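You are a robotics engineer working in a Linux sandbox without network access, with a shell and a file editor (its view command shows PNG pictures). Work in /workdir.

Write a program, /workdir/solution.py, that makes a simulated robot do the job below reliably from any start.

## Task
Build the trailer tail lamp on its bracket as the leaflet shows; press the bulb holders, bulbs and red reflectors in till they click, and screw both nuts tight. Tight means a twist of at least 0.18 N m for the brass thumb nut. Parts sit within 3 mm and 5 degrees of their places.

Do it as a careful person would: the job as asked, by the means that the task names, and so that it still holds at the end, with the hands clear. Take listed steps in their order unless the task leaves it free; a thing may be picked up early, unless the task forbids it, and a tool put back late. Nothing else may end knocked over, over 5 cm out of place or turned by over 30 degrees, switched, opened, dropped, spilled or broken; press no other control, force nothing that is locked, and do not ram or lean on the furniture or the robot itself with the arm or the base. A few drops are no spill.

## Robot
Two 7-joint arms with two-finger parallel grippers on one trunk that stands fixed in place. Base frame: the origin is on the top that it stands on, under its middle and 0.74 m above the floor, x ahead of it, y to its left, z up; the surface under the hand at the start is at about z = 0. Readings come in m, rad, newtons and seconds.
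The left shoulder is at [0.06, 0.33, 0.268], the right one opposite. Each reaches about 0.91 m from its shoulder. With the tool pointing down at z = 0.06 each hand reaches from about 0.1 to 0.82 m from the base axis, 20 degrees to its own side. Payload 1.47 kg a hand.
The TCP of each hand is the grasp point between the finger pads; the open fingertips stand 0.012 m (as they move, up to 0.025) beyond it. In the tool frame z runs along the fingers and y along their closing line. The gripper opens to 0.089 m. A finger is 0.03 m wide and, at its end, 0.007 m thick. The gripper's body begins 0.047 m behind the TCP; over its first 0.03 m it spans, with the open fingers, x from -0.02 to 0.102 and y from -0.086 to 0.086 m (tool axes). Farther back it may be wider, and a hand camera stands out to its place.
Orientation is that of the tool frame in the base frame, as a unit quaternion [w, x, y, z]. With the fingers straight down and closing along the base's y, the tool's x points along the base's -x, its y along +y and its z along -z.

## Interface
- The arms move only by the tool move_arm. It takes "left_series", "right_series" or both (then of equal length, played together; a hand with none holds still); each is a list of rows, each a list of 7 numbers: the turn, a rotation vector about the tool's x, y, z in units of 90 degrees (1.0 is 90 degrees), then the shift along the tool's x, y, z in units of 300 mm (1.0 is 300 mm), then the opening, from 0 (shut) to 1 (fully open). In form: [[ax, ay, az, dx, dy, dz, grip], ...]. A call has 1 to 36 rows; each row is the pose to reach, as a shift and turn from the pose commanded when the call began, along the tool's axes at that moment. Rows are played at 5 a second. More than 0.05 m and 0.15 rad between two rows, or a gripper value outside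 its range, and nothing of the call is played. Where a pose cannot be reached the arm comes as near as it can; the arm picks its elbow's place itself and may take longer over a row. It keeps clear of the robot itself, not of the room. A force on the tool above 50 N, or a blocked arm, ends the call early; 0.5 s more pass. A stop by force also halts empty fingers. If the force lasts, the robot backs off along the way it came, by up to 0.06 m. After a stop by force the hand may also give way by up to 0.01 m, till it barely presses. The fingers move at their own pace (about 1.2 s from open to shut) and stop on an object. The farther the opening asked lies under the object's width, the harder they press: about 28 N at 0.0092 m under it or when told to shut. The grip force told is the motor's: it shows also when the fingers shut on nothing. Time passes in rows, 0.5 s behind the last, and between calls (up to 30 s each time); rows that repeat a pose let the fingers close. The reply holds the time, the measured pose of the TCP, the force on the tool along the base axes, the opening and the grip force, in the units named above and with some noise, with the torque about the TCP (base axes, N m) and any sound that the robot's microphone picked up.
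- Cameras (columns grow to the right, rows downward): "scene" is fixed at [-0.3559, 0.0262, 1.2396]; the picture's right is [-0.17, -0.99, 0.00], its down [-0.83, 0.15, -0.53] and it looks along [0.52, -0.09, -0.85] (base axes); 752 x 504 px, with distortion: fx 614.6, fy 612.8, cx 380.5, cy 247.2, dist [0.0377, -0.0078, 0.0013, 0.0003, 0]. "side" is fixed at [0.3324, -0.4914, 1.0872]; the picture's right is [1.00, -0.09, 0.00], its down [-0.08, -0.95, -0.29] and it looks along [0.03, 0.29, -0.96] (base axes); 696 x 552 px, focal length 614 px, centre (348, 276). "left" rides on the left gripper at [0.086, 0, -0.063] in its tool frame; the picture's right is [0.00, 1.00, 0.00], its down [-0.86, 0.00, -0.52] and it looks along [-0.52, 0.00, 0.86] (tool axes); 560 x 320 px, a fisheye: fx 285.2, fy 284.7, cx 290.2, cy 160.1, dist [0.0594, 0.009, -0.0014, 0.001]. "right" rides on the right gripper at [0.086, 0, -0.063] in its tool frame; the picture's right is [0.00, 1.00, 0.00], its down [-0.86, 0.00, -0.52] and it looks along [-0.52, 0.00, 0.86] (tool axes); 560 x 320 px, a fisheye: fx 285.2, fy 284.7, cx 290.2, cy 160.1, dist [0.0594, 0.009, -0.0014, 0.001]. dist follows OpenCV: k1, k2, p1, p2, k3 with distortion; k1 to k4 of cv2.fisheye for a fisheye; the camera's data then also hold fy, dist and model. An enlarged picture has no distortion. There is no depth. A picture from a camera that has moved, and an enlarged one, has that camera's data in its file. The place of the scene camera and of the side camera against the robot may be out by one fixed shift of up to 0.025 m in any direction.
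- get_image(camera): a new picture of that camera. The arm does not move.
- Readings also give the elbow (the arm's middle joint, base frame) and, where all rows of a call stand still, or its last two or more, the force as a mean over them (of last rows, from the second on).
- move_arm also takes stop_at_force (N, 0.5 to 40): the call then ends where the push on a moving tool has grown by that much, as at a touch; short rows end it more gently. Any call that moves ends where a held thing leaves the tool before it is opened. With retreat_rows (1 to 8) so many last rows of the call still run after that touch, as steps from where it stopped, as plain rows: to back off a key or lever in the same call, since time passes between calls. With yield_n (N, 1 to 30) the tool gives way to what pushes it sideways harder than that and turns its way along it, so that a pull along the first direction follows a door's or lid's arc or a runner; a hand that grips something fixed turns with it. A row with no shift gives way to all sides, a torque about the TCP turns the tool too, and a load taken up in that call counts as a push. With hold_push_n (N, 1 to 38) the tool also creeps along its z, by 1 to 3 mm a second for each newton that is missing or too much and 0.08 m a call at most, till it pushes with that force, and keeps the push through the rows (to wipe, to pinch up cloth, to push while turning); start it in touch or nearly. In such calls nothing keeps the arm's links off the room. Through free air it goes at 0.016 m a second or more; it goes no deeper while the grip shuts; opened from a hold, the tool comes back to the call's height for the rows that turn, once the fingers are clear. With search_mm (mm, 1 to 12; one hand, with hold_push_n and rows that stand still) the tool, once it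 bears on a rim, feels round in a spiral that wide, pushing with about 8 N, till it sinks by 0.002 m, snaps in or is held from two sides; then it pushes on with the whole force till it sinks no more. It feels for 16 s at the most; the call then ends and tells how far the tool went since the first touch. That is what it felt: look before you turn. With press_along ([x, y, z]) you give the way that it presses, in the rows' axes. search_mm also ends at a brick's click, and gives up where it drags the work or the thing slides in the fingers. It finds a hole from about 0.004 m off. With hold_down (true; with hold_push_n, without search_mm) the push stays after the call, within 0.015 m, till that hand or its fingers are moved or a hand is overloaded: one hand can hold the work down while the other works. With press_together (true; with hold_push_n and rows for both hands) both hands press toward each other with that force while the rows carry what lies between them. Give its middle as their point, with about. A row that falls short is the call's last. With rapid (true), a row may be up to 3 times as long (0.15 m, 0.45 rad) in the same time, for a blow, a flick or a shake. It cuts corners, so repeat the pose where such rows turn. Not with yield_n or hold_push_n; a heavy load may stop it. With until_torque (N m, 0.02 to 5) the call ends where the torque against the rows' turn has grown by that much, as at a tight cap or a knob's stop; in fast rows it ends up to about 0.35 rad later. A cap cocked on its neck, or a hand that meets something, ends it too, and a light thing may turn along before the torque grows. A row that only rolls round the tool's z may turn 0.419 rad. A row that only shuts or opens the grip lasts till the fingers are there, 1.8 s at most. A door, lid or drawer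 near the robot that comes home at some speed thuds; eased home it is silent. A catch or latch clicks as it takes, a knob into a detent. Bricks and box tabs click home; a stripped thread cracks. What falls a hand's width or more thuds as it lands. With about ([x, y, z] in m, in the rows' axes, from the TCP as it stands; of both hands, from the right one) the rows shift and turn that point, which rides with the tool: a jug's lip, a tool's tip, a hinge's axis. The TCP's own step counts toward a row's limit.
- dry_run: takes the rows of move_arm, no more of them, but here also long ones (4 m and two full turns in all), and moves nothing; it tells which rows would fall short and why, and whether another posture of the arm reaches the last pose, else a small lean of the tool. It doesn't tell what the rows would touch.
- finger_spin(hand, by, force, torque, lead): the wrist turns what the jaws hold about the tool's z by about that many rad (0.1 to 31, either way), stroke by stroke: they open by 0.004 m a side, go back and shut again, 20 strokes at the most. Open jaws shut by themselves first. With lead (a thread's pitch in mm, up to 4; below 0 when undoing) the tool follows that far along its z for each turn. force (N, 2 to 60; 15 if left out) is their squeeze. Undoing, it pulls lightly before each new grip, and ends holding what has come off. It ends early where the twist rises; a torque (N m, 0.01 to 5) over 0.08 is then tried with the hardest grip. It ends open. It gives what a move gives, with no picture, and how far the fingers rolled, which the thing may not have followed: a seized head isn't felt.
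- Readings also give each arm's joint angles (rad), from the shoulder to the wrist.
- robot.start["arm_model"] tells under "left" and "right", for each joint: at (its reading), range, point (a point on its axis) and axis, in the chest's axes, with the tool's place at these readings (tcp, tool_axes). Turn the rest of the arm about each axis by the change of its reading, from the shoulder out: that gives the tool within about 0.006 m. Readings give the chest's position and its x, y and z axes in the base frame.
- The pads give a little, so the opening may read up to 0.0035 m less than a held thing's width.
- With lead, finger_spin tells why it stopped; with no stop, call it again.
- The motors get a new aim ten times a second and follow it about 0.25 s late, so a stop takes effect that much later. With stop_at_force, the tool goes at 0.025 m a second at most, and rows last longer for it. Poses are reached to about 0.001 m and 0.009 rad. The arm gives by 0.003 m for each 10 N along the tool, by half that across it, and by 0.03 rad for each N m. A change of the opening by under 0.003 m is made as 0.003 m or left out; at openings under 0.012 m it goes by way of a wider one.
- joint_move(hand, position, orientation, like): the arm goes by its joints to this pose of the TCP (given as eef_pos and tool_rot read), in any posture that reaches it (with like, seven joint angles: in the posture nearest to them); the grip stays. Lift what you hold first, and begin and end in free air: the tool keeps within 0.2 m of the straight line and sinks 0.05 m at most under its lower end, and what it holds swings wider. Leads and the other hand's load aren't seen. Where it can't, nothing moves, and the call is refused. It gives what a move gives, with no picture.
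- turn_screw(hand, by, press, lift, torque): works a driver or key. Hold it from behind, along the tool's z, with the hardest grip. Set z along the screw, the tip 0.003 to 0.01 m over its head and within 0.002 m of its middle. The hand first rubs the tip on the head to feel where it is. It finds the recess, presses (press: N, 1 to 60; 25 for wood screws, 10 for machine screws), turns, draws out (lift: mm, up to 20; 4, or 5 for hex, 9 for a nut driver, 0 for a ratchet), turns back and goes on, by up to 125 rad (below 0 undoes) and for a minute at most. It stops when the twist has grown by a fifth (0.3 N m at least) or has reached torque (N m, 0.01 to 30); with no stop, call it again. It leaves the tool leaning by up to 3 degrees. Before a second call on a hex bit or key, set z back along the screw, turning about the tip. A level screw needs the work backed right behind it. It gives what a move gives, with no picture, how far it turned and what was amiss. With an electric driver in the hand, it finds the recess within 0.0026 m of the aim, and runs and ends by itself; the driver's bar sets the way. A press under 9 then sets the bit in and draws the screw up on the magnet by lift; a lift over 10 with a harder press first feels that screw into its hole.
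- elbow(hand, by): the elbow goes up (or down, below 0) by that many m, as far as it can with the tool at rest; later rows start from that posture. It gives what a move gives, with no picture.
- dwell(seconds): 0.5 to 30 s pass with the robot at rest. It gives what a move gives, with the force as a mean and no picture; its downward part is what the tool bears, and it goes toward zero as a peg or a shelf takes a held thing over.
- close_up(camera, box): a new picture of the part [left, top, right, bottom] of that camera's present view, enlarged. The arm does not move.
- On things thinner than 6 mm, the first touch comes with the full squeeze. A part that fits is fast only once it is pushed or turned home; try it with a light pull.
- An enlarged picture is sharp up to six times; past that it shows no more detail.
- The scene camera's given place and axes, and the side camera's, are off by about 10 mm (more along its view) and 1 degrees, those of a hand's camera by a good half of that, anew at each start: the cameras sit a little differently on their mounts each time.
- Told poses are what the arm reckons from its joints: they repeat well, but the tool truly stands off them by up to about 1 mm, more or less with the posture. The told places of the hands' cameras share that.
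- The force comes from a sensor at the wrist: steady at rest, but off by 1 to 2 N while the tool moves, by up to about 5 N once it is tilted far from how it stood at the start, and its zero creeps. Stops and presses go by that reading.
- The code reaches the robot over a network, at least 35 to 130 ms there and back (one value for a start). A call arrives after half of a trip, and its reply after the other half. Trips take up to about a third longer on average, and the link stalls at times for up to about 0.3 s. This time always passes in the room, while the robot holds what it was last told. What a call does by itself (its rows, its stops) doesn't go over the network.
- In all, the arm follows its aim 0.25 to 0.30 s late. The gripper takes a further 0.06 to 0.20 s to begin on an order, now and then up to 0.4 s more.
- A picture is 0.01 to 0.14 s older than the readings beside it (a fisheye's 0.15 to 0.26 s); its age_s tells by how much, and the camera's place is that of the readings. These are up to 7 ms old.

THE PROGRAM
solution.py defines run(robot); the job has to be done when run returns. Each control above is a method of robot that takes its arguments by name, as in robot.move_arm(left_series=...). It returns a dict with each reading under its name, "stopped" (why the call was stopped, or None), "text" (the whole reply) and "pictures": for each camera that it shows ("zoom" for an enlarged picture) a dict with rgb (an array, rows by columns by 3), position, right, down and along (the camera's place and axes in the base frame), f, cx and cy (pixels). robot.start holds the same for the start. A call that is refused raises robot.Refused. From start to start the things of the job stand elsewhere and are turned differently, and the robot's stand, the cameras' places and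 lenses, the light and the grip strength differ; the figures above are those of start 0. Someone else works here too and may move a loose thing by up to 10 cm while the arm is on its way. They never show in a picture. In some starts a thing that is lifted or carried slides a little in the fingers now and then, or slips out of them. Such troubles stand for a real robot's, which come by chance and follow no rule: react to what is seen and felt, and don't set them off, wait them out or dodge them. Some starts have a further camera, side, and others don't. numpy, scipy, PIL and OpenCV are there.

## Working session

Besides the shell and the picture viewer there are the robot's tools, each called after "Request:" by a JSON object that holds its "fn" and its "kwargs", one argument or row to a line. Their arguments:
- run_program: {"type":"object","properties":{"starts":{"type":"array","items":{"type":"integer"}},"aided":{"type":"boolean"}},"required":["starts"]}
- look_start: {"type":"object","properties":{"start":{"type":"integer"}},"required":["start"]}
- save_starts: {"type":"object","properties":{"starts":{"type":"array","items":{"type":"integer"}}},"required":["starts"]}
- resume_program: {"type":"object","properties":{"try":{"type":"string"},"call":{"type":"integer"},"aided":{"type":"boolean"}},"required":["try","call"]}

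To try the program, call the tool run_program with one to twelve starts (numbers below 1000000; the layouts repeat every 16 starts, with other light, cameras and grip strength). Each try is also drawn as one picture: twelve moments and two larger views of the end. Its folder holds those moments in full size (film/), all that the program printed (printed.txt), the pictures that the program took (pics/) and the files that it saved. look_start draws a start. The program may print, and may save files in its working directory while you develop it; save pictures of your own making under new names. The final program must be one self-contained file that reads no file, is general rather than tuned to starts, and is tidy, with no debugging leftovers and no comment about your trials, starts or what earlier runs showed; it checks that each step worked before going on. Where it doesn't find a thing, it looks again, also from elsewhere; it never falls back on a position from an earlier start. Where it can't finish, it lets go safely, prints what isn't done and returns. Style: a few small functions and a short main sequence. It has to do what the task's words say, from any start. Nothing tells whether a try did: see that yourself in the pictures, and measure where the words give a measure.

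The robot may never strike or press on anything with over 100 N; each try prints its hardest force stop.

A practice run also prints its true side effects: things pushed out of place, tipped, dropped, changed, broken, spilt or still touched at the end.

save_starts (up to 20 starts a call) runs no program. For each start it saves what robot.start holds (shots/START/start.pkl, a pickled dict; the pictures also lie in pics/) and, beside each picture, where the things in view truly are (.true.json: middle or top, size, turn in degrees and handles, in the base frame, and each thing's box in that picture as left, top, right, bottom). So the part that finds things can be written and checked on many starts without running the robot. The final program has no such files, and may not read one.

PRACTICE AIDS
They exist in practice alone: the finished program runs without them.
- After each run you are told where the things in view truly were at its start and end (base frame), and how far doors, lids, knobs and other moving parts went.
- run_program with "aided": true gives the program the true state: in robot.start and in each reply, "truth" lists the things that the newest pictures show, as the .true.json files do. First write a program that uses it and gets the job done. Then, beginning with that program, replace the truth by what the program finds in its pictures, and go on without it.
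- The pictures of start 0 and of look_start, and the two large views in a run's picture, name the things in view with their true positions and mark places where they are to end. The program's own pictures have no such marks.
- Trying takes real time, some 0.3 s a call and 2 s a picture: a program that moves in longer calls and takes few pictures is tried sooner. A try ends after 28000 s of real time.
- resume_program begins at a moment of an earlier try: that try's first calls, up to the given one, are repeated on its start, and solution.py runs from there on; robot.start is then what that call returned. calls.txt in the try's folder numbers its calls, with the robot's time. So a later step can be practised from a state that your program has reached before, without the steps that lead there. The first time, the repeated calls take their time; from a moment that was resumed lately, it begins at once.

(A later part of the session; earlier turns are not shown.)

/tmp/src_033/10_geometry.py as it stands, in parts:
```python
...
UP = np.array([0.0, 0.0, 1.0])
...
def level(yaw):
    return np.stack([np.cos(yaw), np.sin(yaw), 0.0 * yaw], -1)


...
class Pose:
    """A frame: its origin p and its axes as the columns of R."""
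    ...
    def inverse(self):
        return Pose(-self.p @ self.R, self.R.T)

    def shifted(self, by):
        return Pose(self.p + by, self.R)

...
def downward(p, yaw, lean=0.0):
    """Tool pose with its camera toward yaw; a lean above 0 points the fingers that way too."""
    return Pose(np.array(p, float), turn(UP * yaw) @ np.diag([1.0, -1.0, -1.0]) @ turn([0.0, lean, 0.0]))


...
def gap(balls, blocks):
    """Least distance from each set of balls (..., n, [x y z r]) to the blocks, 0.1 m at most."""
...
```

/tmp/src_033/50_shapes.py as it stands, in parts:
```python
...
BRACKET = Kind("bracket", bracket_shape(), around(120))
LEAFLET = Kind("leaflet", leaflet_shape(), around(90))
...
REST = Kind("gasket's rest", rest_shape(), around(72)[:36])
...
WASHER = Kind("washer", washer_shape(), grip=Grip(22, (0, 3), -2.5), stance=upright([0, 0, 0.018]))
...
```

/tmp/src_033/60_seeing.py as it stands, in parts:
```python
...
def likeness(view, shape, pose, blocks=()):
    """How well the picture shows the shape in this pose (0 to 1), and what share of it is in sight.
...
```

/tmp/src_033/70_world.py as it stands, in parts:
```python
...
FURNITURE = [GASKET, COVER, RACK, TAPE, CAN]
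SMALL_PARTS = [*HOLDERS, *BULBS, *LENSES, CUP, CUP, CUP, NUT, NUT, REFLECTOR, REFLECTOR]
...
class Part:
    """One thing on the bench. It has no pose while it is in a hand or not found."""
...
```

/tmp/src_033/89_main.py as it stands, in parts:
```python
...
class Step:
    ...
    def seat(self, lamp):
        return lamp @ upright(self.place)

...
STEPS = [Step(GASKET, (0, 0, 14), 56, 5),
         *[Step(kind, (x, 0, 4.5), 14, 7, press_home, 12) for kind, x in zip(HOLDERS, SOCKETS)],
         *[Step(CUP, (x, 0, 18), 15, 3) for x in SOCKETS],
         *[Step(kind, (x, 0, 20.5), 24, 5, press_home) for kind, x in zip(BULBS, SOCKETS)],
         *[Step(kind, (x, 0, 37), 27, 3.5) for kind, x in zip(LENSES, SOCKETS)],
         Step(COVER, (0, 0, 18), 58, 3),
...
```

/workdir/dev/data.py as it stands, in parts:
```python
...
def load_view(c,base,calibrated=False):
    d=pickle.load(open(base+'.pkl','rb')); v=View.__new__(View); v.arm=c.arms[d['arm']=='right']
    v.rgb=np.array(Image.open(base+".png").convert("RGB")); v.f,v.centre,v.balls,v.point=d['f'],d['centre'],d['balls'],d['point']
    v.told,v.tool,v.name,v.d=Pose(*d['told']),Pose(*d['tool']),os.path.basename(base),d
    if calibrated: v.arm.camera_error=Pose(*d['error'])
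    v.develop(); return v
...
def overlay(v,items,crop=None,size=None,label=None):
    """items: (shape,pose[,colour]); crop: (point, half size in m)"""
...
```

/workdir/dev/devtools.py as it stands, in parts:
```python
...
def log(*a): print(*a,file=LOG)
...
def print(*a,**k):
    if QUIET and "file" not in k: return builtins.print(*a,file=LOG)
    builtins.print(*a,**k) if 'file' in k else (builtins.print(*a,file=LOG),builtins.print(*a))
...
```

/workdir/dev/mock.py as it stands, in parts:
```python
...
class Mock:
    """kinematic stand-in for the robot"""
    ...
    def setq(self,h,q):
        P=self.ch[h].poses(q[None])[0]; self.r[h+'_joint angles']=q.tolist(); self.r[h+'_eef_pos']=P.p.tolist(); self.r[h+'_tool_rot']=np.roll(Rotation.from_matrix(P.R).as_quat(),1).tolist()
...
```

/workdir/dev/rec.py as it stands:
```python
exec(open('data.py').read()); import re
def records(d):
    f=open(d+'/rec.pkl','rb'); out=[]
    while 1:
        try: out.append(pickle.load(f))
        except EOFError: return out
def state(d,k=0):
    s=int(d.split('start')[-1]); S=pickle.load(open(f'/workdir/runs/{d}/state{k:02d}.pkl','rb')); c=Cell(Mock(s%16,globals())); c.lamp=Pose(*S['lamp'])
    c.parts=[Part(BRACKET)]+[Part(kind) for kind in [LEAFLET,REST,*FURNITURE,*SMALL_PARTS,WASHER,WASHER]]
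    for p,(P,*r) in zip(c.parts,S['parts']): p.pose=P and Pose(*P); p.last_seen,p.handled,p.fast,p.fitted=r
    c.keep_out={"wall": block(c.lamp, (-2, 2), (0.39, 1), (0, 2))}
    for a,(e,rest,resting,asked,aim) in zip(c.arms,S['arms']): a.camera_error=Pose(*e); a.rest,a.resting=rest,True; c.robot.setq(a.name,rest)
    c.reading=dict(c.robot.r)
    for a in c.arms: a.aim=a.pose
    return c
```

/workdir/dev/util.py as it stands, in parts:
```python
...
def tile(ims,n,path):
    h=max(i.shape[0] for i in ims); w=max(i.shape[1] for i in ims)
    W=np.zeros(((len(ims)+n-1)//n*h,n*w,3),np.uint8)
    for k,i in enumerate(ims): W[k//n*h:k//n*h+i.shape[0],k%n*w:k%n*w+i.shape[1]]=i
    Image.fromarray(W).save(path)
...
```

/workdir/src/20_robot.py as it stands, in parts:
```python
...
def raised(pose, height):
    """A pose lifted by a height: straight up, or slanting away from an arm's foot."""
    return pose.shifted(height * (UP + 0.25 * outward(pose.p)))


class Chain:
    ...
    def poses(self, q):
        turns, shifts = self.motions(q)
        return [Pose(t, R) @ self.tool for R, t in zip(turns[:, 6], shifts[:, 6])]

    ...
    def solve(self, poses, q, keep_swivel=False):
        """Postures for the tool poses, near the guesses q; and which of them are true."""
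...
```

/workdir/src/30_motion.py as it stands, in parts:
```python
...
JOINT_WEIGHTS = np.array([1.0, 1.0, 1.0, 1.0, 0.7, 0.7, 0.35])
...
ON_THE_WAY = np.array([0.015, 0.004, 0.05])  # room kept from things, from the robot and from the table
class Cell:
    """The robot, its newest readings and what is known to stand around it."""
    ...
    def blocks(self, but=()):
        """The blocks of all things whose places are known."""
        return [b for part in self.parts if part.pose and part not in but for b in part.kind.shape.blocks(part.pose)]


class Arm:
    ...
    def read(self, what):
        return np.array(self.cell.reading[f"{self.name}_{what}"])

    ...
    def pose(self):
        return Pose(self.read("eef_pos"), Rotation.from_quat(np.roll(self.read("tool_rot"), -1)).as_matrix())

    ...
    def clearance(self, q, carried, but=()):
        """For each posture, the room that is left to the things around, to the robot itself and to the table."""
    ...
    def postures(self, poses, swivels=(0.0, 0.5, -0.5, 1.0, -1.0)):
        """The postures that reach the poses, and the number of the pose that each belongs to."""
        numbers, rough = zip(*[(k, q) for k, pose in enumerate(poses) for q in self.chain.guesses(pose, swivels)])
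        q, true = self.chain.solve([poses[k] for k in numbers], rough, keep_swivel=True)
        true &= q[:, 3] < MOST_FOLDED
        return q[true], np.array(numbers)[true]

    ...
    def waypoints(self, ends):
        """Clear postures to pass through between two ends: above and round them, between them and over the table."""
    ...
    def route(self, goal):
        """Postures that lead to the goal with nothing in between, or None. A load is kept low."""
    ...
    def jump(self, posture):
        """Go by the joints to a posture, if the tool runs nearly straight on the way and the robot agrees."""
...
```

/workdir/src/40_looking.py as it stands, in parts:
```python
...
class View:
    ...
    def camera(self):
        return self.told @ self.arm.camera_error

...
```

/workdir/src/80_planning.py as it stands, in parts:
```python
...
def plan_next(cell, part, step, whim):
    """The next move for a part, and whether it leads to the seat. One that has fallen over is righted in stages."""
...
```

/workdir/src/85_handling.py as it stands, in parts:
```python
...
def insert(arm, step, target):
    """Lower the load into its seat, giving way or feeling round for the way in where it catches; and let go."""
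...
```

```bash
cd /workdir/dev; cat ep.py; cat devtools.py | cut -c1-220; cat ../src/40_looking.py
```

```text
exec(open('rec.py').read())
def at_view(run,name):
    """a mock cell with the world as it was when a picture was taken, and that view"""
    d=f'/workdir/runs/{run}'; D=pickle.load(open(f'{d}/{name}.pkl','rb')); c=Cell(Mock(int(run.split('start')[-1])%16,globals())); c.lamp=Pose(*D['lamp'])
    c.parts=[Part(BRACKET)]+[Part(kind) for kind in [LEAFLET,REST,*FURNITURE,*SMALL_PARTS,WASHER,WASHER]]
    for p,(P,*r) in zip(c.parts,D['world']): p.pose=P and Pose(*P); p.last_seen,p.handled,p.fast,p.fitted=r
    c.keep_out={"wall": block(c.lamp, (-2, 2), (0.39, 1), (0, 2))}
    for a in c.arms: a.choose_rest()
    return c,load_view(c,f'{d}/{name}',True)
def crop(run,name,half=.06,size=200,point=None,items=()):
    c=Cell(Mock(0,globals())); v=load_view(c,f'/workdir/runs/{run}/{name}',True)
    return overlay(v,items,(v.point if point is None else np.array(point),half),size,f'{run[-2:]} {name}')
# ---- dev tools
import json, time, pickle, sys
from PIL import Image
np.set_printoptions(precision=4,suppress=True,linewidth=170)
LOG=open('log.txt','w',buffering=1)
def log(*a): print(*a,file=LOG)
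_call=Cell.call
def _logged(self,control,**a):
    self.n=getattr(self,'n',0)+1
    try: r=_call(self,control,**a)
    except Exception as e:
        log(f'  [{self.n}] {control} REFUSED {e}',{k:np.round(v,3).tolist() for k,v in a.items() if k in('position','like')}); raise
    if r.get('truth'): self.truth=r['truth']
    h=a.get('hand') or ('left' if 'left_series' in a else 'right')
    std=('clock','left_eef','left_tool','left_contact','left_wrist','left_gripper','left_joint','left_elbow','right_eef','right_tool','right_contact','right_wrist','right_gripper','right_joint','right_elbow','chest','lef
    extra=' | '.join(l for l in r['text'].split('\n') if not l.startswith(std))
    extra=extra.replace('; the commanded pose now lies on the row\'s line, as far along as the tool got','').replace('the force on the tool changed by as much as was asked','FORCE').replace('; the commanded pose is now t
    if 'left_eef_pos' in r and (control!='dwell' or extra):
        o={k:v for k,v in a.items() if not k.endswith('series') and k not in('hand','position','orientation','like','press_along')}
        log(f"  [{self.n}] {r['clock']:.0f}s {control[:5]} {h[0]} {o or ''} p{r[h+'_eef_pos']} F{r[h+'_contact_force']} w{r[h+'_gripper_width']} {extra}".replace(', ',','))
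    elif control=='dry_run' and 'short' in r['text']: log(f'  [{self.n}] dry',r['text'])
    return r
Cell.call=_logged
_view=View.__init__
TAG=['']
def _saved(self,arm,point,angle):
    _view(self,arm,point,angle); c=arm.cell; self.name=f'v{c.n:04d}{TAG[0]}'
    Image.fromarray(self.rgb.astype(np.uint8)).save(self.name+'.png')
    d={k:getattr(self,k) for k in('f','centre','balls')}
    d.update(arm=arm.name,point=np.array(point),told=(self.told.p,self.told.R),tool=(self.tool.p,self.tool.R),error=(arm.camera_error.p,arm.camera_error.R),reading={k:v for k,v in c.reading.items() if k not in('pictures'
    d['world']=[(p.pose and (p.pose.p,p.pose.R),p.last_seen,p.handled,p.fast,p.fitted) for p in c.parts]; d['truth']=getattr(c,'truth',None)
    pickle.dump(d,open(self.name+'.pkl','wb')); log('  picture',self.name)
View.__init__=_saved
def revive(robot,s=8):
    """after a resume: give robot.start an arm model and readings"""
    st=pickle.load(open(f'/workdir/shots/{s}/start.pkl','rb'))
    if 'left_eef_pos' not in robot.start: robot.start.update({k:v for k,v in robot.dwell(seconds=.5).items() if k!='pictures'})
    robot.start['arm_model']=robot.start.get('arm_model') or st['arm_model']; robot.start['pictures']=st['pictures']
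import builtins
QUIET=[]
def print(*a,**k):
    if QUIET and "file" not in k: return builtins.print(*a,file=LOG)
    builtins.print(*a,**k) if 'file' in k else (builtins.print(*a,file=LOG),builtins.print(*a))
def _trace(name,show):
    f=globals()[name]
    def g(*a,**k):
        t=time.process_time()
        try: r=f(*a,**k)
        except Exception as e:
            log(f'{name} raised {type(e).__name__}: {e}'); raise
        s=show(r,*a,**k)
        if s: log(f'{name}: {s}'+(f' [{time.process_time()-t:.0f}s cpu]' if time.process_time()-t>3 else ''))
        return r
    globals()[name]=g
def _pp(p): return 'None' if not p else f'{p.p} yaw{p.yaw:.3f} tilt{p.tilt:.3f}'
def _stock(r,cell,views):
    pickle.dump([(str(p),p.pose and (p.pose.p,p.pose.R)) for p in cell.parts],open(f'stock{cell.n:04d}.pkl','wb'))
    return 'missing '+', '.join(str(p) for p in cell.parts if not p.pose)+' | hunches '+', '.join(f'{k.name} {s:.2f} {m[:2].round(3)}' for s,k,m in cell.hunches)
_trace('take_stock',_stock)
_trace('survey',lambda r,cell:'lamp '+_pp(cell.lamp)+''.join(f'\n    {p}: {p.middle} yaw{p.pose.yaw:.2f}' for p in cell.parts if p.pose))
_trace('calibrate',lambda r,arm,*a:f'{arm.name} {_pp(r)} err {arm.camera_error.p} {turn_vector(arm.camera_error.R)}')
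_trace('plan_next',lambda r,cell,part,step,whim:f'== {part} {"FIT" if r[1] else "RELAY"} {r[0].arm.name} cost{r[0].cost:.1f} slants {slant(r[0].source@r[0].hold):.2f} {slant(r[0].target@r[0].hold):.2f} open{r[0].opening:
_trace('examine',lambda r,views,kind,pose,*a,**k:'pick_up' in(sys._getframe(2).f_code.co_name,sys._getframe(3).f_code.co_name*(sys._getframe(2).f_code.co_name[0]=='<')) and r[0]>.3 and f'{views[0].name} {kind.name} {r[0]
_trace('lamp_in',lambda r,view,b:f'shift {(r.p-view.arm.cell.lamp.p)*1000} yaw {r.yaw-view.arm.cell.lamp.yaw:.4f} tilt {r.tilt:.4f}')
_cs=check_seat
def check_seat(arm,part,step):
    global examine
    e=examine; L=[]
    def examine(views,*a): r=e(views,*a); L.append((views[0].name,r[0])); return r
    try: _cs(arm,part,step)
    finally: examine=e
    log('check_seat:',part,{n:[round(float(s),2) for m,s in L if m==n] for n,_ in L},part.pose and ((step.seat(arm.cell.lamp).inverse()@part.pose.p*1000).round(1),round(part.pose.tilt,3)),'fast' if part.fast else '')
_cl=check_load
def check_load(arm,doubt=0):
    b=arm.in_hand; v=_cl(arm,doubt); a=arm.in_hand; pickle.dump((str(arm.load),(b.p,b.R),(a.p,a.R)),open(v.name+'.hand','wb'))
    log(f'check_load: {v.name} shift {((a.p-b.p)*1000).round(1)} turn {turn_vector(a.R@b.R.T).round(3)} edges {match_edges(v,arm.load.kind.shape,arm.pose@a,.0005,())[2].mean():.2f}'); return v
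_inst=install
def install(cell,step):
    log(f'#### STEP {STEPS.index(step)} {step.kind.name} at call {cell.n} clock {cell.reading["clock"]:.0f}')
    pickle.dump(dict(n=cell.n,lamp=(cell.lamp.p,cell.lamp.R),keep=list(cell.keep_out),parts=[(p.pose and (p.pose.p,p.pose.R),p.last_seen,p.handled,p.fast,p.fitted) for p in cell.parts],
        arms=[((a.camera_error.p,a.camera_error.R),a.rest,a.resting,a.asked,(a.aim.p,a.aim.R)) for a in cell.arms]),open(f'state{STEPS.index(step):02d}.pkl','wb'))
    return _inst(cell,step)
def load_state(robot,d,k,fresh=False):
    """a Cell as it was at the beginning of step k of the run in folder d"""
    if not fresh: revive(robot,int(d.split('start')[-1])%16)
    S=pickle.load(open(f'/workdir/runs/{d}/state{k:02d}.pkl','rb')); c=Cell(robot); c.n=0 if fresh else S['n']; c.lamp=Pose(*S['lamp'])
    c.parts=[Part(BRACKET)]+[Part(kind) for kind in [LEAFLET,REST,*FURNITURE,*SMALL_PARTS,WASHER,WASHER]]
    for p,(P,*r) in zip(c.parts,S['parts']): p.pose=P and Pose(*P); p.last_seen,p.handled,p.fast,p.fitted=r
    c.keep_out={"wall": block(c.lamp, (-2, 2), (0.39, 1), (0, 2))}
    for a,(e,rest,resting,asked,aim) in zip(c.arms,S['arms']):
        a.camera_error=Pose(*e)
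        if not fresh: a.rest,a.resting,a.asked,a.aim=rest,resting,asked,Pose(*aim)
    if fresh:
        for a in c.arms: a.choose_rest()
    return c
def which_start(robot,dirs):
    for d in dirs:
        st=pickle.load(open(f'/workdir/shots/{int(d.split("start")[-1])}/start.pkl','rb'))
        if np.allclose(st['left_eef_pos']+st['right_eef_pos'],robot.start['left_eef_pos']+robot.start['right_eef_pos'],atol=.002): return d
class Watchdog(BaseException): pass
LIMIT=dict(total=3400,step=1100,since=0)
_call2=Cell.call
def _watched(self,control,**a):
    t=self.reading['clock']
    if t>LIMIT['total'] or t>LIMIT['since']+LIMIT['step']: raise Watchdog()
    return _call2(self,control,**a)
Cell.call=_watched
_inst2=install
def install(cell,step):
    LIMIT['since']=cell.reading['clock']; return _inst2(cell,step)
_run=run
def run(robot):
    try: _run(robot)
    except Watchdog: print('WATCHDOG')
REC=open('rec.pkl','wb'); _call3=Cell.call
def _recorded(self,control,**a):
    J=lambda: {h:(self.reading[h+'_joint angles'],self.reading[h+'_gripper_width']) for h in('left','right')}
    before=J(); text='REFUSED'
    try: r=_call3(self,control,**a); text=r['text']; return r
    finally:
        if control not in('dwell','close_up'): pickle.dump(dict(n=self.n,control=control,hand=a.get('hand') or ('left' if 'left_series' in a else 'right'),args={k:v for k,v in a.items() if not k.endswith('series')},befor
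Cell.call=_recorded
# ---------------------------------------------------------------- taking pictures

COLOURS = {  # ranges of hue, of saturation, of brightness against the table's and against that nearby
    "red": ((-20, 14), (0.38, 2)), "orange": ((18, 41), (0.5, 2)), "brass": ((39, 74), (0.17, 2)), "blue": ((195, 235), (0.22, 2)),
    "wood": ((22, 46), (0.22, 0.66)), "plain": (None, (-1, 0.35)), "dark": (None, (-1, 0.35), (-1, 0.82)),
    "pale": (None, (-1, 0.25), (0.88, 9)), "white": (None, (-1, 0.28), (0.9, 9), (1.06, 9))}
TONES = ((-60, 300, 6), (0, 1, 0.12), (0, 2.5, 0.15), (0, 2.5, 0.1))  # the scales of these four, and how softly a range ends
CAMERA = Pose(np.array([0.086, 0.0, -0.063]), turn([0.0, -0.543, 0.0]) @ turn([0.0, 0.0, np.pi / 2]))


class View:
    """An enlarged picture from a hand's camera, round a point and some angle to each side of it."""

    def __init__(self, arm, point, angle):
        cell, lens = arm.cell, arm.cell.robot.start["pictures"][arm.name]
        x, y, z = (arm.pose @ CAMERA).inverse() @ point
        off = np.arctan2(np.hypot(x, y), z)
        middle = [lens["cx"], lens["cy"]] + lens["f"] * off * (1 + lens["dist"][0] * off ** 2) * unit(np.array([x, y]))
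        size, half = np.array(lens["rgb"].shape[1::-1]), lens["f"] * angle * np.array([1.0, 0.6])
        middle = np.clip(middle, half, size - half)
        cell.call("dwell", seconds=0.5)
        picture = cell.call("close_up", camera=arm.name, box=np.r_[middle - half, middle + half].astype(int).tolist())["pictures"]["zoom"]
        self.arm, self.point, self.rgb, self.f = arm, point, np.asarray(picture["rgb"], np.uint8), picture["f"]
        self.centre = np.array([picture["cx"], picture["cy"]]) - 0.5
        axes = np.array([picture["right"], picture["down"], picture["along"]]).T
        self.told, self.tool = Pose(np.array(picture["position"]), Rotation.from_matrix(axes).as_matrix()), arm.pose
        self.balls = np.concatenate([a.chain.balls(a.joints[None], hand_balls(a.opening)[a is arm:])[0] for a in cell.arms])
        self.develop()

    def develop(self):
        """Take out the colour cast, and scale the picture so that its grain has a slope of about one."""
        smooth = cv2.GaussianBlur(np.float32(self.rgb), (0, 0), 0.9)
        some = smooth[::4, ::4].reshape(-1, 3)
        grey = some[(np.ptp(some, axis=1) < 0.22 * some.max(1)) & (some.max(1) > 70)]
        smooth = smooth / np.median(grey if len(grey) > 100 else some + 1, 0)
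        hue, saturation, brightness = cv2.split(cv2.cvtColor(smooth, cv2.COLOR_RGB2HSV))
        self.scale = self.f / np.linalg.norm(self.point - self.camera.p)
        coarse = cv2.resize(np.uint8(np.clip(brightness * 100, 1, 255)), None, None, *[min(1.0, 200 / self.scale)] * 2, cv2.INTER_AREA)
        nearby = cv2.resize(np.float32(cv2.medianBlur(coarse, 17)), hue.shape[::-1]) / 100
        tones = (hue + 60) % 360 - 60, saturation, brightness, brightness / nearby
        self.tones = [np.uint8(np.clip((tone - low) / (high - low), 0, 1) * 255 + 0.5) for tone, (low, high, _) in zip(tones, TONES)]
        self.image = smooth / np.float32(0.004 + 2.5 * np.median(np.linalg.norm(np.gradient(smooth[::3], axis=1), axis=2)))

    @lru_cache(4)
    def colour(self, name):
        """For each pixel, how far it is of a colour (0 to 1). A mirror has none, but is "busy" with edges."""
        if name == "busy":
            return np.minimum(self.busy * np.float32(4 / 255), 1) * self.colour("plain")
        within = [cv2.LUT(tone, np.float32(np.clip(0.5 + (np.ptp(span) / 2 - np.abs(np.linspace(low, high, 256) - np.mean(span))) / soft, 0, 1)))
                  for tone, span, (low, high, soft) in zip(self.tones, COLOURS[name], TONES) if span]
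        return np.min(within, 0)

    @cached_property
    def busy(self):
        return cv2.GaussianBlur(np.uint8(255) * (np.abs(self.grain(1.0)) > 0.4), (0, 0), 0.005 * self.scale)

    @lru_cache(3)
    def grain(self, blur):
        """For each pixel, the doubled direction across the edges near it, as a complex number of size 0 to 1."""
        gx, gy = np.gradient(self.image, axis=(1, 0))
        xx, yy, xy = (cv2.GaussianBlur(np.einsum("ijk,ijk->ij", a, b), (0, 0), blur) for a, b in ((gx, gx), (gy, gy), (gx, gy)))
        return np.pad(((xx - yy + 2j * xy) / (xx + yy + 1.0))[1:-1, 1:-1], 1)

    @property
    def camera(self):
        return self.told @ self.arm.camera_error

    def pixels(self, points):
        local = self.camera.inverse() @ points
        return local[..., :2] / np.maximum(local[..., 2:], 1e-3) * self.f + self.centre

    def look_up(self, image, points, offsets=np.zeros((1, 3))):
        """The values of an image at each point plus each offset."""
        camera = self.camera
        x, y, z = np.float32(camera.inverse() @ points).T[:, :, None] + np.float32(offsets @ camera.R).T[:, None]
        scale, (cx, cy) = np.float32(self.f) / np.maximum(z, 1e-3), np.float32(self.centre + 0.5)
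        height, width = image.shape
        return image.take(np.int32(np.clip(y * scale + cy, 0, height - 1)) * width + np.int32(np.clip(x * scale + cx, 0, width - 1)))

    def rays(self, pixels):
        return np.c_[(pixels - self.centre) / self.f, np.ones(len(pixels))] @ self.camera.R.T

    def sees(self, points, blocks=(), margin=0.0):
        """Which points are in the picture and hidden neither by the robot nor by the blocks."""
        pixels, eye = self.pixels(points), self.camera.p
        seen = ((pixels > 2) & (pixels < np.array(self.rgb.shape[1::-1]) - 3)).all(1)
        seen[seen] = ~balls_hide(self.balls + [0, 0, 0, margin / 3], eye, points[seen])
        for b in [*self.arm.cell.own, *blocks]:
            seen[seen] = ~b.hides(eye, points[seen], margin)
        return seen


def viewpoints(arm, point, distance, slant, yaws):
    """Clear postures from which the arm's camera sees a point, each with a cost."""
    sight = CAMERA.R @ unit(np.array([0.0, -0.12, 1.0]))
    tools = [downward([0, 0, 0], yaw, lean) for yaw in yaws for lean in (-0.35, 0.0, 0.3, 0.6, 0.9, 1.2)]
    tools = [t.shifted(point - t @ (CAMERA.p + sight * distance)) for t in tools]
    q, k = arm.postures(tools, (0.0, 0.7, -0.7))
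    if not len(q):
        return []
    carried, blocks = arm.carried(), arm.cell.own + arm.cell.blocks()
    clear = (arm.clearance(q, carried) > ON_THE_WAY + [0.01, 0.01, 0.01]).all(1)
    found = []
    for posture, tool, balls in zip(q[clear], np.array(tools)[k[clear]], arm.chain.balls(q, carried[1:])[clear]):
        eye, spots = tool @ CAMERA.p, point + np.r_[level(around(4)) * 0.02, [UP * 0]] + UP * 0.045
        hidden = np.any([balls_hide(balls, eye, spots)] + [b.hides(eye, spots) for b in blocks], 0).mean()
        cost = 3 * hidden + 2 * abs(np.arccos(unit(eye - point)[2]) - slant) + 0.7 * arm.resting
        found.append((cost + 0.1 * arm.distance(posture[None])[0] + 0.7 * arm.awkwardness(posture[None])[0], arm, posture))
    return found


def look_at(arms, point, distance, angle, slant=0.3, yaws=around(12), whim=0.0):
    """Take a picture of a point from some distance; with a whim, from a less obvious side."""
    found = [f for arm in arms for f in viewpoints(arm, point, distance, slant, yaws)]
    found.sort(key=lambda f: f[0] + whim * f[1].cell.random.random())
    for _, arm, posture in found[:4]:
        if arm.travel(posture, tries=1):
            return View(arm, point, angle)
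    return None
```

```bash
cd /workdir/dev; export OMP_NUM_THREADS=1 OPENBLAS_NUM_THREADS=1; cat > u1.py <<'EOF'
exec(open('ep.py').read())
KINDS=[BRACKET,LEAFLET,REST,*FURNITURE,*SMALL_PARTS,WASHER,WASHER]; out=[]
for d in sorted(glob.glob('/workdir/runs/0[23][0-9]_start*')):
    fs=sorted(glob.glob(d+'/v[0-9][0-9][0-9][0-9].pkl')); prev=None
    if not os.path.exists(d+'/log.txt'): continue
    L=open(d+'/log.txt').read()
    for f in fs:
        D=pickle.load(open(f,'rb'))
        if len(D.get('world') or [])!=len(KINDS): prev=None; continue
        if prev:
            name=os.path.basename(prev[0])[:-4]; after=L.split('picture '+name+'\n')[-1].split('\n')[0]
            if after.startswith('take_stock'):
              for i,(a,b) in enumerate(zip(prev[1]['world'],D['world'])):
                if not a[0] and b[0] and a[2] and KINDS[i].grip: out.append((os.path.basename(d),name,i,b[0]))
        prev=(f,D)
print(len(out)); pickle.dump(out,open('found.pkl','wb'))
res=[]
for run,name,i,P in out:
    if not os.path.exists(f'/workdir/runs/{run}/{name}.png'): continue
    d=f'/workdir/runs/{run}'; D=pickle.load(open(f'{d}/{name}.pkl','rb')); c=C.setdefault(0,Cell(Mock(0,globals()))) if 'C' in globals() else None
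    if c is None: C={}; c=C.setdefault(0,Cell(Mock(0,globals())))
    c.parts=[Part(k) for k in KINDS]
    for p,(Q,*r) in zip(c.parts,D['world']): p.pose=Q and Pose(*Q)
    v=load_view(c,f'{d}/{name}',True); k=KINDS[i]; pose=Pose(*P); blocks=c.blocks()
    s,sh=likeness(v,k.shape,pose,blocks); pen=gap(np.c_[pose@k.shape.skin,np.zeros(len(k.shape.skin))],c.own+blocks)
    m=pose@k.shape.middle; dist=np.linalg.norm(v.camera.p-m)
    im=overlay(v,[],(m,max(.04,.6*np.ptp(k.shape.skin,axis=0).max())),120,f'{len(res)} {k.name[-6:]} {s*min(1,sh/.6):.2f}')
    res.append((run,name,k.name,s*min(1,sh/.6),sh,pose.tilt,float(pen),dist,m,im))
pickle.dump(res,open('found2.pkl','wb')); print(len(res))
EOF
timeout 570 python3 -u u1.py
```

```text
222
222
```

```bash
cd /workdir/dev; export OMP_NUM_THREADS=1; cat > u2.py <<'EOF'
import pickle,numpy as np,cv2
from util import tile
R=pickle.load(open('found2.pkl','rb'))
R=[r for r in R if r[3]<.68 and r[0][:3]>='026']
R.sort(key=lambda r:r[3]); print(len(R)); ims=[]
for i,r in enumerate(R):
    im=r[-1].copy(); cv2.putText(im,'%d p%.0f v%.1f t%.1f'%(i,r[6]*1000,r[4],r[5]),(2,115),0,.36,(0,255,255),1); ims.append(im)
tile(ims,10,'/tmp/a.png')
A=pickle.load(open('found2.pkl','rb')); print(np.histogram([r[3] for r in A if r[0][:3]>='026'],np.arange(.4,1.01,.05)))
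EOF
python3 u2.py
```

```text
52
(array([ 0,  0,  3, 14, 21, 21, 18, 12,  7,  6,  4,  3]), array([0.4 , 0.45, 0.5 , 0.55, 0.6 , 0.65, 0.7 , 0.75, 0.8 , 0.85, 0.9 , 0.95, 1.  ]))
```

View /tmp/a.png

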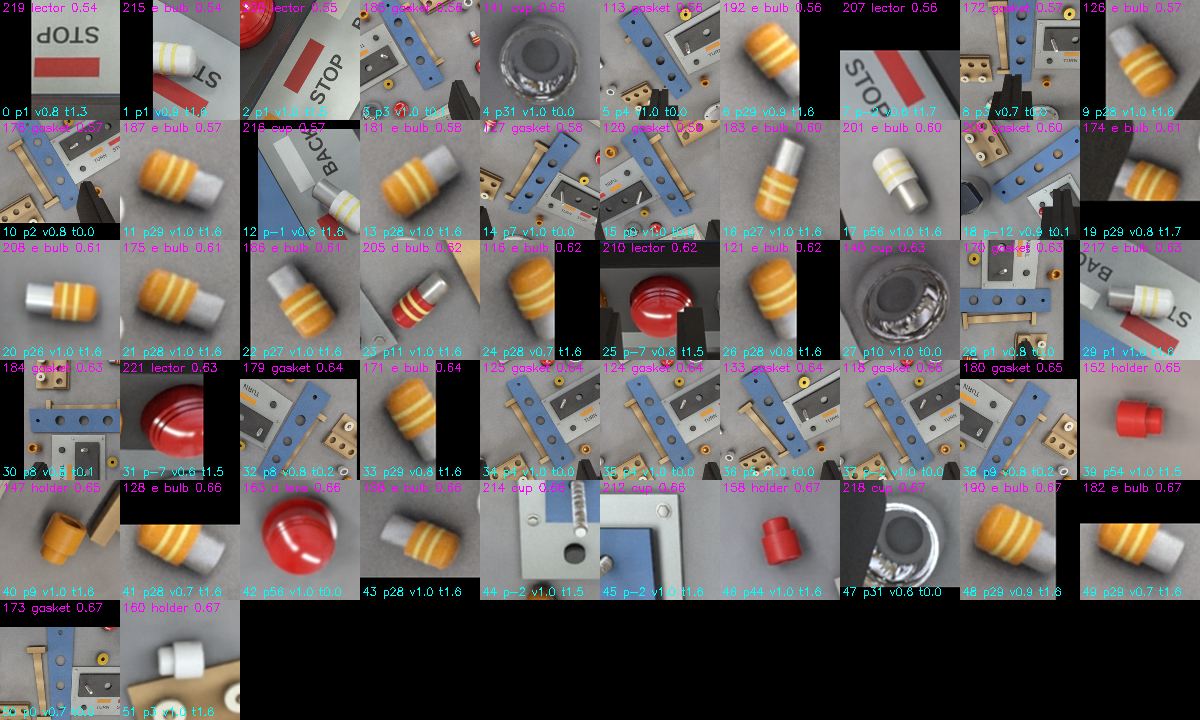

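```bash
cd /workdir/dev; export OMP_NUM_THREADS=1; cat > u2.py <<'EOF'
import pickle,numpy as np,cv2
from util import tile
R=pickle.load(open('found2.pkl','rb'))
R=[r for r in R if r[2].split()[-1] in('cup','reflector','nut','lens','washer') and .7<r[5]<2.9]
R.sort(key=lambda r:(r[2].split()[-1],r[3])); print(len(R)); ims=[]
for i,r in enumerate(R):
    im=r[-1].copy(); cv2.putText(im,'%s p%.0f v%.1f t%.1f'%(r[0][1:3],r[6]*1000,r[4],r[5]),(2,115),0,.36,(0,255,255),1); ims.append(im)
tile(ims,10,'/tmp/a.png')
EOF
python3 u2.py
```

```text
28
```

View /tmp/a.png

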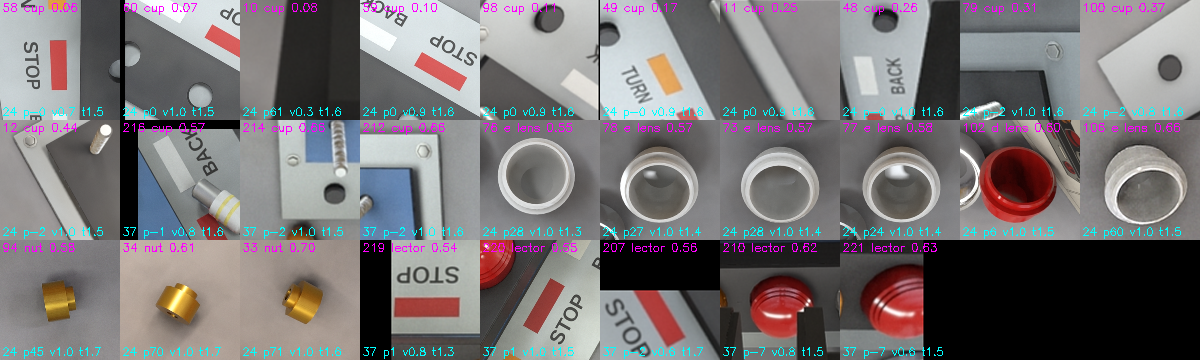

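```bash
cd /workdir/runs; grep -h "^check_load" 037_start134/log.txt | sed 's/turn.*//' | awk '{printf "%s %s %s %s %s; ", $2,$4,$5,$6,$7}'; echo; grep -h "^  \[\(97[89]\|98[0-9]\|99[0-9]\|10[012][0-9]\)\]" 037_start134/log.txt | grep -o "^  \[[0-9]*\]\|w0\.[0-9]*" | paste -sd' ' | sed 's/  */ /g'; echo; grep -l "slipped out" 0[23]*_start*/log.txt | while read f; do case $f in 022*|024*|027*|028*|029*) continue;; esac; grep -B2 "slipped out" $f | grep "left the tool\|heard" | sed "s|^|${f%%/*} |" | cut -c1-130; done | head -30
```

```text
v0100 [ 0.1 0.4 -0.; v0125 [-0. -0.8 0. ]; v0169 [-0. 0.5 -0. ]; v0202 [ 0.1 -0.1 0.5]; v0307 [ 0.1 -0.6 0.4]; v0342 [-0. 0.5 -0. ]; v0369 [-0. 0.7 0. ]; v0392 [0. 0.8 0.1] ; v0412 [0. 0.4 0.1] ; v0453 [-0. 0.7 -0. ]; v0480 [0. 0.7 0. ]; v0530 [-2.7 0.7 2.7] ; v0559 [ 0. 0. -0.]; v0600 [0.1 0.1 0.5] ; v0652 [0.4 0.6 1.1] ; v0681 [0. 0.5 0.2] ; v0712 [0. 0. 0.] ; v0723 [-0.9 0.4 3.5] ; v0749 [ 0. 0.1 -0.; v0774 [0. 0.3 0.3] ; v0796 [0.1 0.6 0. ]; v0864 [ 0. 0.1 -0.; v0935 [ 0.1 0.5 -0.; v0991 [0. 0. 0.] ; v1011 [0.4 1. 1.1] ; 
 [978] w0.0577 [979] w0.0402 [980] w0.0402 [981] w0.0402 [982] [983] w0.0402 [984] w0.0402 [985] [986] w0.0402 [987] w0.0402 [988] w0.0402 [989] w0.0402 [992] w0.0402 [993] w0.0156 [994] w0.0402 [995] w0.0402 [996] w0.0402 [997] [998] w0.0402 [999] w0.0402 [1000] [1001] [1002] w0.0402 [1003] w0.0402 [1004] w0.0402 [1005] w0.0398 [1006] w0.0398 [1007] w0.0398 [1008] w0.0398 [1009] w0.0398 [1012] w0.0398 [1013] w0.0398 [1014] w0.0484 [1015] w0.0484 [1016] w0.0577 [1017] w0.0577 [1020] w0.0577 [1021] w0.0577 [1022] w0.0402 [1023] w0.0402 [1024] w0.0402 [1025] w0.0039 [1026] w0.0156 [1027] w0.0 [1028] w0.0

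023_start73   [569] 987s joint r  p[0.3776,0.216,0.1496] F[0.7,0.5,1.2] w0.0 stopped (right hand): the held thing left the tool
023_start74   [643] 1247s move_ l  p[0.4872,0.4296,0.0892] F[-0.6,-0.1,0.3] w0.0 stopped in row 4 (left hand): the held thing left
026_start97   [167] 314s move_ r  p[0.326,0.0249,0.1709] F[-0.6,-0.2,-0.5] w0.0357 heard: thud
032_start100   [158] 281s move_ l  p[0.2763,0.7887,0.0762] F[0.0,0.1,0.0] w0.0 stopped in row 1 (left hand): the held thing left t
032_start100   [179] 315s move_ l {'stop_at_force': 3.5} p[0.3697,0.2005,0.0799] F[-0.1,0.0,-0.5] w0.0491 stopped in row 9 (left h
033_start119   [695] 1299s joint l  p[0.4417,0.2248,0.1291] F[-3.8,-14.5,1.0] w0.0 stopped (left hand): the held thing left the to
037_start134   [1025] 2385s joint r  p[0.5025,0.0622,0.4771] F[-1.0,-1.8,3.2] w0.0039 heard: thud | stopped (right hand): the held
```

```bash
cd /workdir/dev; cat > u3.py <<'EOF'
import glob,re,numpy as np
H=[]
for f in sorted(glob.glob('/workdir/runs/03[237]_start*/log.txt')):
    for seg in open(f).read().split('plan_next: ')[1:]:
        if 'check_load' not in seg: continue
        body=seg.split('check_load')[0]; k=body.rfind('stop_at_force')
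        if k<0: continue
        z=[float(m) for m in re.findall(r'joint . +p\[[^,]*,[^,]*,([^\]]*)\]',body[k:])]
        if z: H.append((max(z),f.split('/')[3],seg[:70].replace('  ',' ')))
h=np.array([x[0] for x in H]); print(len(h),np.histogram(h,[0,.12,.15,.2,.25,.3,.4,.7])[0])
for x in sorted(H)[::-1][:22]: print(x)
EOF
python3 u3.py
```

```text
381 [ 81 144  91  35  10  13   6]
(0.8128, '033_start113', '== reflector FIT right cost3.6 slants 0.39 0.39 open0.058 twist[0. 0. ')
(0.6839, '033_start113', '== reflector FIT right cost11.1 slants 0.39 0.39 open0.058 twist[0. 0.')
(0.6128, '037_start129', '== reflector FIT right cost5.7 slants 0.39 0.39 open0.058 twist[0. 0. ')
(0.4548, '033_start118', '== cover FIT right cost3.2 slants 0.20 0.20 open0.078 twist[0. 0. 0.] ')
(0.4377, '033_start113', '== red bulb RELAY left cost4.6 slants 0.40 1.18 open0.037 twist[ 0. -')
(0.4256, '037_start134', '== reflector FIT right cost5.9 slants 0.39 0.39 open0.058 twist[0. 0. ')
(0.4191, '037_start129', '== white bulb RELAY right cost2.8 slants 0.96 0.59 open0.037 twist[0. ')
(0.3783, '037_start134', '== cover FIT right cost3.8 slants 0.39 0.39 open0.078 twist[0. 0. 0.] ')
(0.3602, '037_start134', '== red holder FIT right cost1.2 slants 0.00 0.00 open0.042 twist[0. 0.')
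(0.3558, '033_start118', '== red holder FIT right cost1.2 slants 0.00 0.00 open0.042 twist[0. 0.')
(0.3427, '033_start118', '== reflector FIT right cost3.5 slants 0.39 0.39 open0.058 twist[0. 0. ')
(0.3422, '037_start129', '== white bulb FIT right cost1.1 slants 0.00 0.00 open0.037 twist[0. 0.')
(0.3392, '037_start134', '== nut FIT right cost1.7 slants 0.20 0.20 open0.044 twist[0. 0. 0.] fr')
(0.3355, '033_start113', '== red holder FIT right cost1.2 slants 0.00 0.00 open0.042 twist[0. 0.')
(0.3328, '037_start129', '== red holder FIT right cost1.2 slants 0.00 0.00 open0.042 twist[0. 0.')
(0.321, '033_start113', '== white bulb RELAY right cost3.2 slants 0.99 0.59 open0.037 twist[0. ')
(0.3115, '033_start118', '== nut FIT right cost1.7 slants 0.20 0.20 open0.044 twist[0. 0. 0.] fr')
(0.3049, '033_start113', '== reflector FIT right cost12.4 slants 0.39 0.39 open0.058 twist[0. 0.')
(0.3033, '033_start113', '== white bulb FIT right cost1.0 slants 0.00 0.00 open0.037 twist[0. 0.')
(0.3009, '033_start117', '== orange lens FIT right cost2.5 slants 0.39 0.39 open0.061 twist[0. 0')
(0.2967, '033_start113', '== reflector FIT right cost10.3 slants 0.39 0.39 open0.049 twist[0. 0.')
(0.2814, '033_start118', '== cup FIT right cost1.1 slants 0.00 0.00 open0.069 twist[0. 0. 0.] fr')
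```

```bash
cd /workdir/dev; export OMP_NUM_THREADS=1 OPENBLAS_NUM_THREADS=1; cat ed.py lib.py; cat > u4.py <<'EOF'
exec(open('rec.py').read()); import time,sys
cases=[('037_start134',19),('037_start134',2),('037_start134',13),('037_start134',17),('037_start129',9),('033_start113',8),('033_start118',13),('033_start117',10),('037_start141',13),('037_start128',5)]
if not os.path.exists('carries.pkl'):
    out=[]
    for d,k in cases:
        c=state(d,k); st=STEPS[k]; part=min([p for p in c.parts if p.kind is st.kind and not p.fitted],key=lambda p:np.linalg.norm(p.middle-st.seat(c.lamp).p))
        plan,_=plan_next(c,part,st,0); q,ok=plan.arm.chain.solve([raised(plan.source@plan.grab,.06)],[plan.above_source])
        out.append((d,k,c.parts.index(part),plan.arm.name,q[0],plan.above_target,(plan.hold.p,plan.hold.R),plan.width))
    pickle.dump(out,open('carries.pkl','wb'))
for d,k,i,name,q,goal,hold,w in pickle.load(open('carries.pkl','rb')):
    c=state(d,k); a=c.arms[name=='right']; c.robot.setq(name,q); c.reading=dict(c.robot.r); c.reading[name+'_gripper_width']=w
    a.load,a.in_hand=c.parts[i],Pose(*hold).inverse(); a.load.pose=None; res=[]; t=time.time()
    for n in range(6):
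        way=a.route(goal)
        if not way: res.append('none'); continue
        Q=[q]+way; z=max(p.p[2] for A,B in zip(Q,Q[1:]) for p in a.chain.poses(np.linspace(A,B,9)))
        res.append('%.2f/%d/%.1f'%(z,len(way),sum(np.linalg.norm((A-B)*JOINT_WEIGHTS) for A,B in zip(Q,Q[1:]))))
    print(d[-3:],k,name,*res,'%.1fs'%((time.time()-t)/6))
EOF
timeout 570 python3 -u u4.py
```

```text
def sub(p,*pairs):
    p='/workdir/src/'+p if not p.startswith('/') else p; s=open(p).read()
    for a,b in pairs:
        assert s.count(a)==1,(p,a,s.count(a)); s=s.replace(a,b)
    open(p,'w').write(s)
def between(p,a,b,new):
    p='/workdir/src/'+p; s=open(p).read(); i=s.index(a); j=s.index(b,i) if b else len(s); open(p,'w').write(s[:i]+new+s[j:])
import glob,sys
sys.tracebacklimit=8; pass
for _f in sorted(glob.glob('/workdir/src/[0-8]*.py')): exec(compile(open(_f).read(),_f,'exec'))
np.set_printoptions(precision=4,suppress=True,linewidth=170)
134 19 right none 0.22/3/5.1 none 0.18/4/5.1 none none 2.2s
134 2 right 0.36/1/3.1 0.36/1/3.1 0.36/1/3.1 0.36/1/3.1 0.36/1/3.1 0.36/1/3.1 0.1s
134 13 right 0.36/3/4.7 0.37/2/4.2 0.32/2/4.2 none none 0.35/2/4.3 1.3s
134 17 right 0.26/3/3.1 0.22/2/3.1 0.20/3/3.1 0.34/2/2.9 0.40/3/3.2 0.21/2/3.0 0.7s
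129 9 right none none none none none 0.45/4/4.3 3.2s
113 8 left 0.22/2/2.2 0.14/3/2.5 0.21/4/2.5 0.16/3/2.2 0.23/2/2.2 0.18/3/2.6 0.8s
118 13 right 0.46/2/4.6 0.37/2/4.2 0.32/2/4.2 none none 0.35/2/4.3 1.2s
117 10 right 0.31/3/3.7 0.28/4/3.7 0.24/4/3.8 0.29/3/3.9 0.19/3/3.9 0.26/4/4.1 1.7s
141 13 right 0.14/2/0.3 0.14/2/0.3 0.14/2/0.3 0.14/2/0.3 0.14/2/0.3 0.14/2/0.3 0.3s
128 5 right 0.12/1/1.5 0.12/1/1.5 0.12/1/1.5 0.12/1/1.5 0.12/1/1.5 0.12/1/1.5 0.0s
```

```bash
cd /workdir/dev; export OMP_NUM_THREADS=1 OPENBLAS_NUM_THREADS=1; cp -r ../src /tmp/src_037; cat > /tmp/e.py <<'EOF'
exec(open('ed.py').read())
between('30_motion.py','    def waypoints(self, ends):','    def jump(self, posture):','''    def waypoints(self, ends):
        """Clear postures to pass through between two ends: above and round them, between them, also low down, and over the table."""
        random, foot = self.cell.random, self.chain.shoulder * [1, 1, 0]
        shifts = np.r_[np.outer([0.04, 0.08, 0.15, 0.25], UP), random.uniform([-0.1, -0.15, -0.03], [0.25, 0.15, 0.15], (40, 3))]
        near = [(pose.shifted(shift), q) for pose, q in zip(self.chain.poses(ends), ends) for shift in shifts]
        spots = [downward(foot + level(a) * r + UP * (0.11 + 0.4 * z ** 2), a + roll)
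                 for a, r, z, roll in random.uniform([-2.6, 0.22, 0.0, -2.6], [2.6, 0.6, 1.0, 2.6], (80, 4))]
        between = ends[0] + np.outer(np.clip(random.uniform(-0.5, 1.5, 140), 0, 1), ends[1] - ends[0])
        between = np.r_[between, np.linspace(*ends, 160)] + random.normal(0, 0.25, (300, 7)) + [0, -0.1, 0, 0, 0, 0.1, 0]
        near += [(pose.shifted(UP * (random.uniform(0.12, 0.24) - pose.p[2])), q) for pose, q in zip(self.chain.poses(between), between)][140:]
        q = np.r_[self.chain.solve(*zip(*near))[0], self.postures(spots, (0.0,))[0], between[:140]]
        q = q[((q > self.chain.low + 0.05) & (q < self.chain.high - 0.05)).all(1)]
        return q[(self.clearance(q, self.carried()) > ON_THE_WAY + 0.005).all(1)]

    def route(self, goal):
        """Postures that lead to the goal with nothing in between, or None. A load is kept low."""
        carried, nodes = self.carried(), np.array([self.joints, goal])
        ends = self.clearance(nodes, carried)

        @lru_cache(None)
        def free(a, b):
            steps = np.linspace(nodes[a], nodes[b], 3 + int(np.abs(nodes[a] - nodes[b]) @ JOINT_WEIGHTS / 0.06))
            need = np.min([ON_THE_WAY] + [np.minimum(0.8 * ends[k], ends[k]) - 0.002 for k in (a, b) if k < 2], 0)
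            heights = [pose.p[2] for pose in self.chain.poses(steps)]
            return (not self.load or max(heights) < max(heights[0], heights[-1], 0.14) + 0.04) and (self.clearance(steps, carried) > need).all()

        if free(0, 1):
            return [goal]
        nodes = np.r_[nodes, self.waypoints(nodes)]
        height = np.array([max(0.0, pose.p[2] - 0.1) for pose in self.chain.poses(nodes)]) * (8.0 if self.load else 0.0)
        apart = np.linalg.norm((nodes[:, None] - nodes) * JOINT_WEIGHTS, axis=2)
        near = np.argsort(np.argsort(apart)) < np.where(np.arange(len(nodes)) < 2, 40, 16)[:, None]
        cost = (near | near.T) * (apart + 0.1) * (1 + height[:, None] + height)
        while True:
            before, way = dijkstra(cost, indices=0, return_predecessors=True)[1], [1]
            while way[0] > 0:
                way.insert(0, before[way[0]])
            if way[0] < 0:
                return None
            blocked = [(a, b) for a, b in zip(way, way[1:]) if not free(a, b)]
            for a, b in blocked:
                cost[a, b] = cost[b, a] = 0.0
            if not blocked:
                legs = [0]
                while legs[-1] != 1:
                    legs.append(next(b for b in way[::-1] if free(legs[-1], b)))
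                return list(nodes[legs[1:]])

''')
EOF
python3 /tmp/e.py; timeout 570 python3 -u u4.py
```

```text
134 19 right 0.24/4/5.6 0.19/5/5.6 0.25/3/4.5 none 0.16/3/4.7 0.23/5/5.0 1.5s
134 2 right 0.18/2/3.3 0.17/2/3.4 0.17/2/3.5 0.25/2/3.3 0.18/2/3.3 0.17/2/4.0 0.7s
134 13 right 0.36/3/4.7 0.22/4/5.6 0.31/5/5.0 0.25/4/4.6 0.33/4/5.1 0.26/4/5.6 1.7s
134 17 right 0.18/3/3.4 0.16/3/3.6 0.16/3/3.1 0.19/2/3.0 0.22/3/3.1 0.20/3/3.4 0.9s
129 9 right none none none none none none 3.5s
113 8 left 0.16/3/2.1 0.18/2/2.1 0.14/3/2.2 0.16/3/2.7 0.18/2/2.5 0.13/3/2.3 0.9s
118 13 right 0.36/3/4.7 0.22/4/5.6 0.29/3/4.5 0.26/4/4.7 0.33/4/5.1 0.26/4/5.6 1.8s
117 10 right 0.18/3/3.7 0.17/3/4.0 0.18/3/4.0 0.18/3/3.7 0.18/3/3.7 0.19/3/4.0 1.6s
141 13 right 0.14/2/0.3 0.14/2/0.3 0.14/2/0.3 0.14/2/0.3 0.14/2/0.3 0.14/2/0.3 0.6s
128 5 right 0.12/1/1.5 0.12/1/1.5 0.12/1/1.5 0.12/1/1.5 0.12/1/1.5 0.12/1/1.5 0.0s
```

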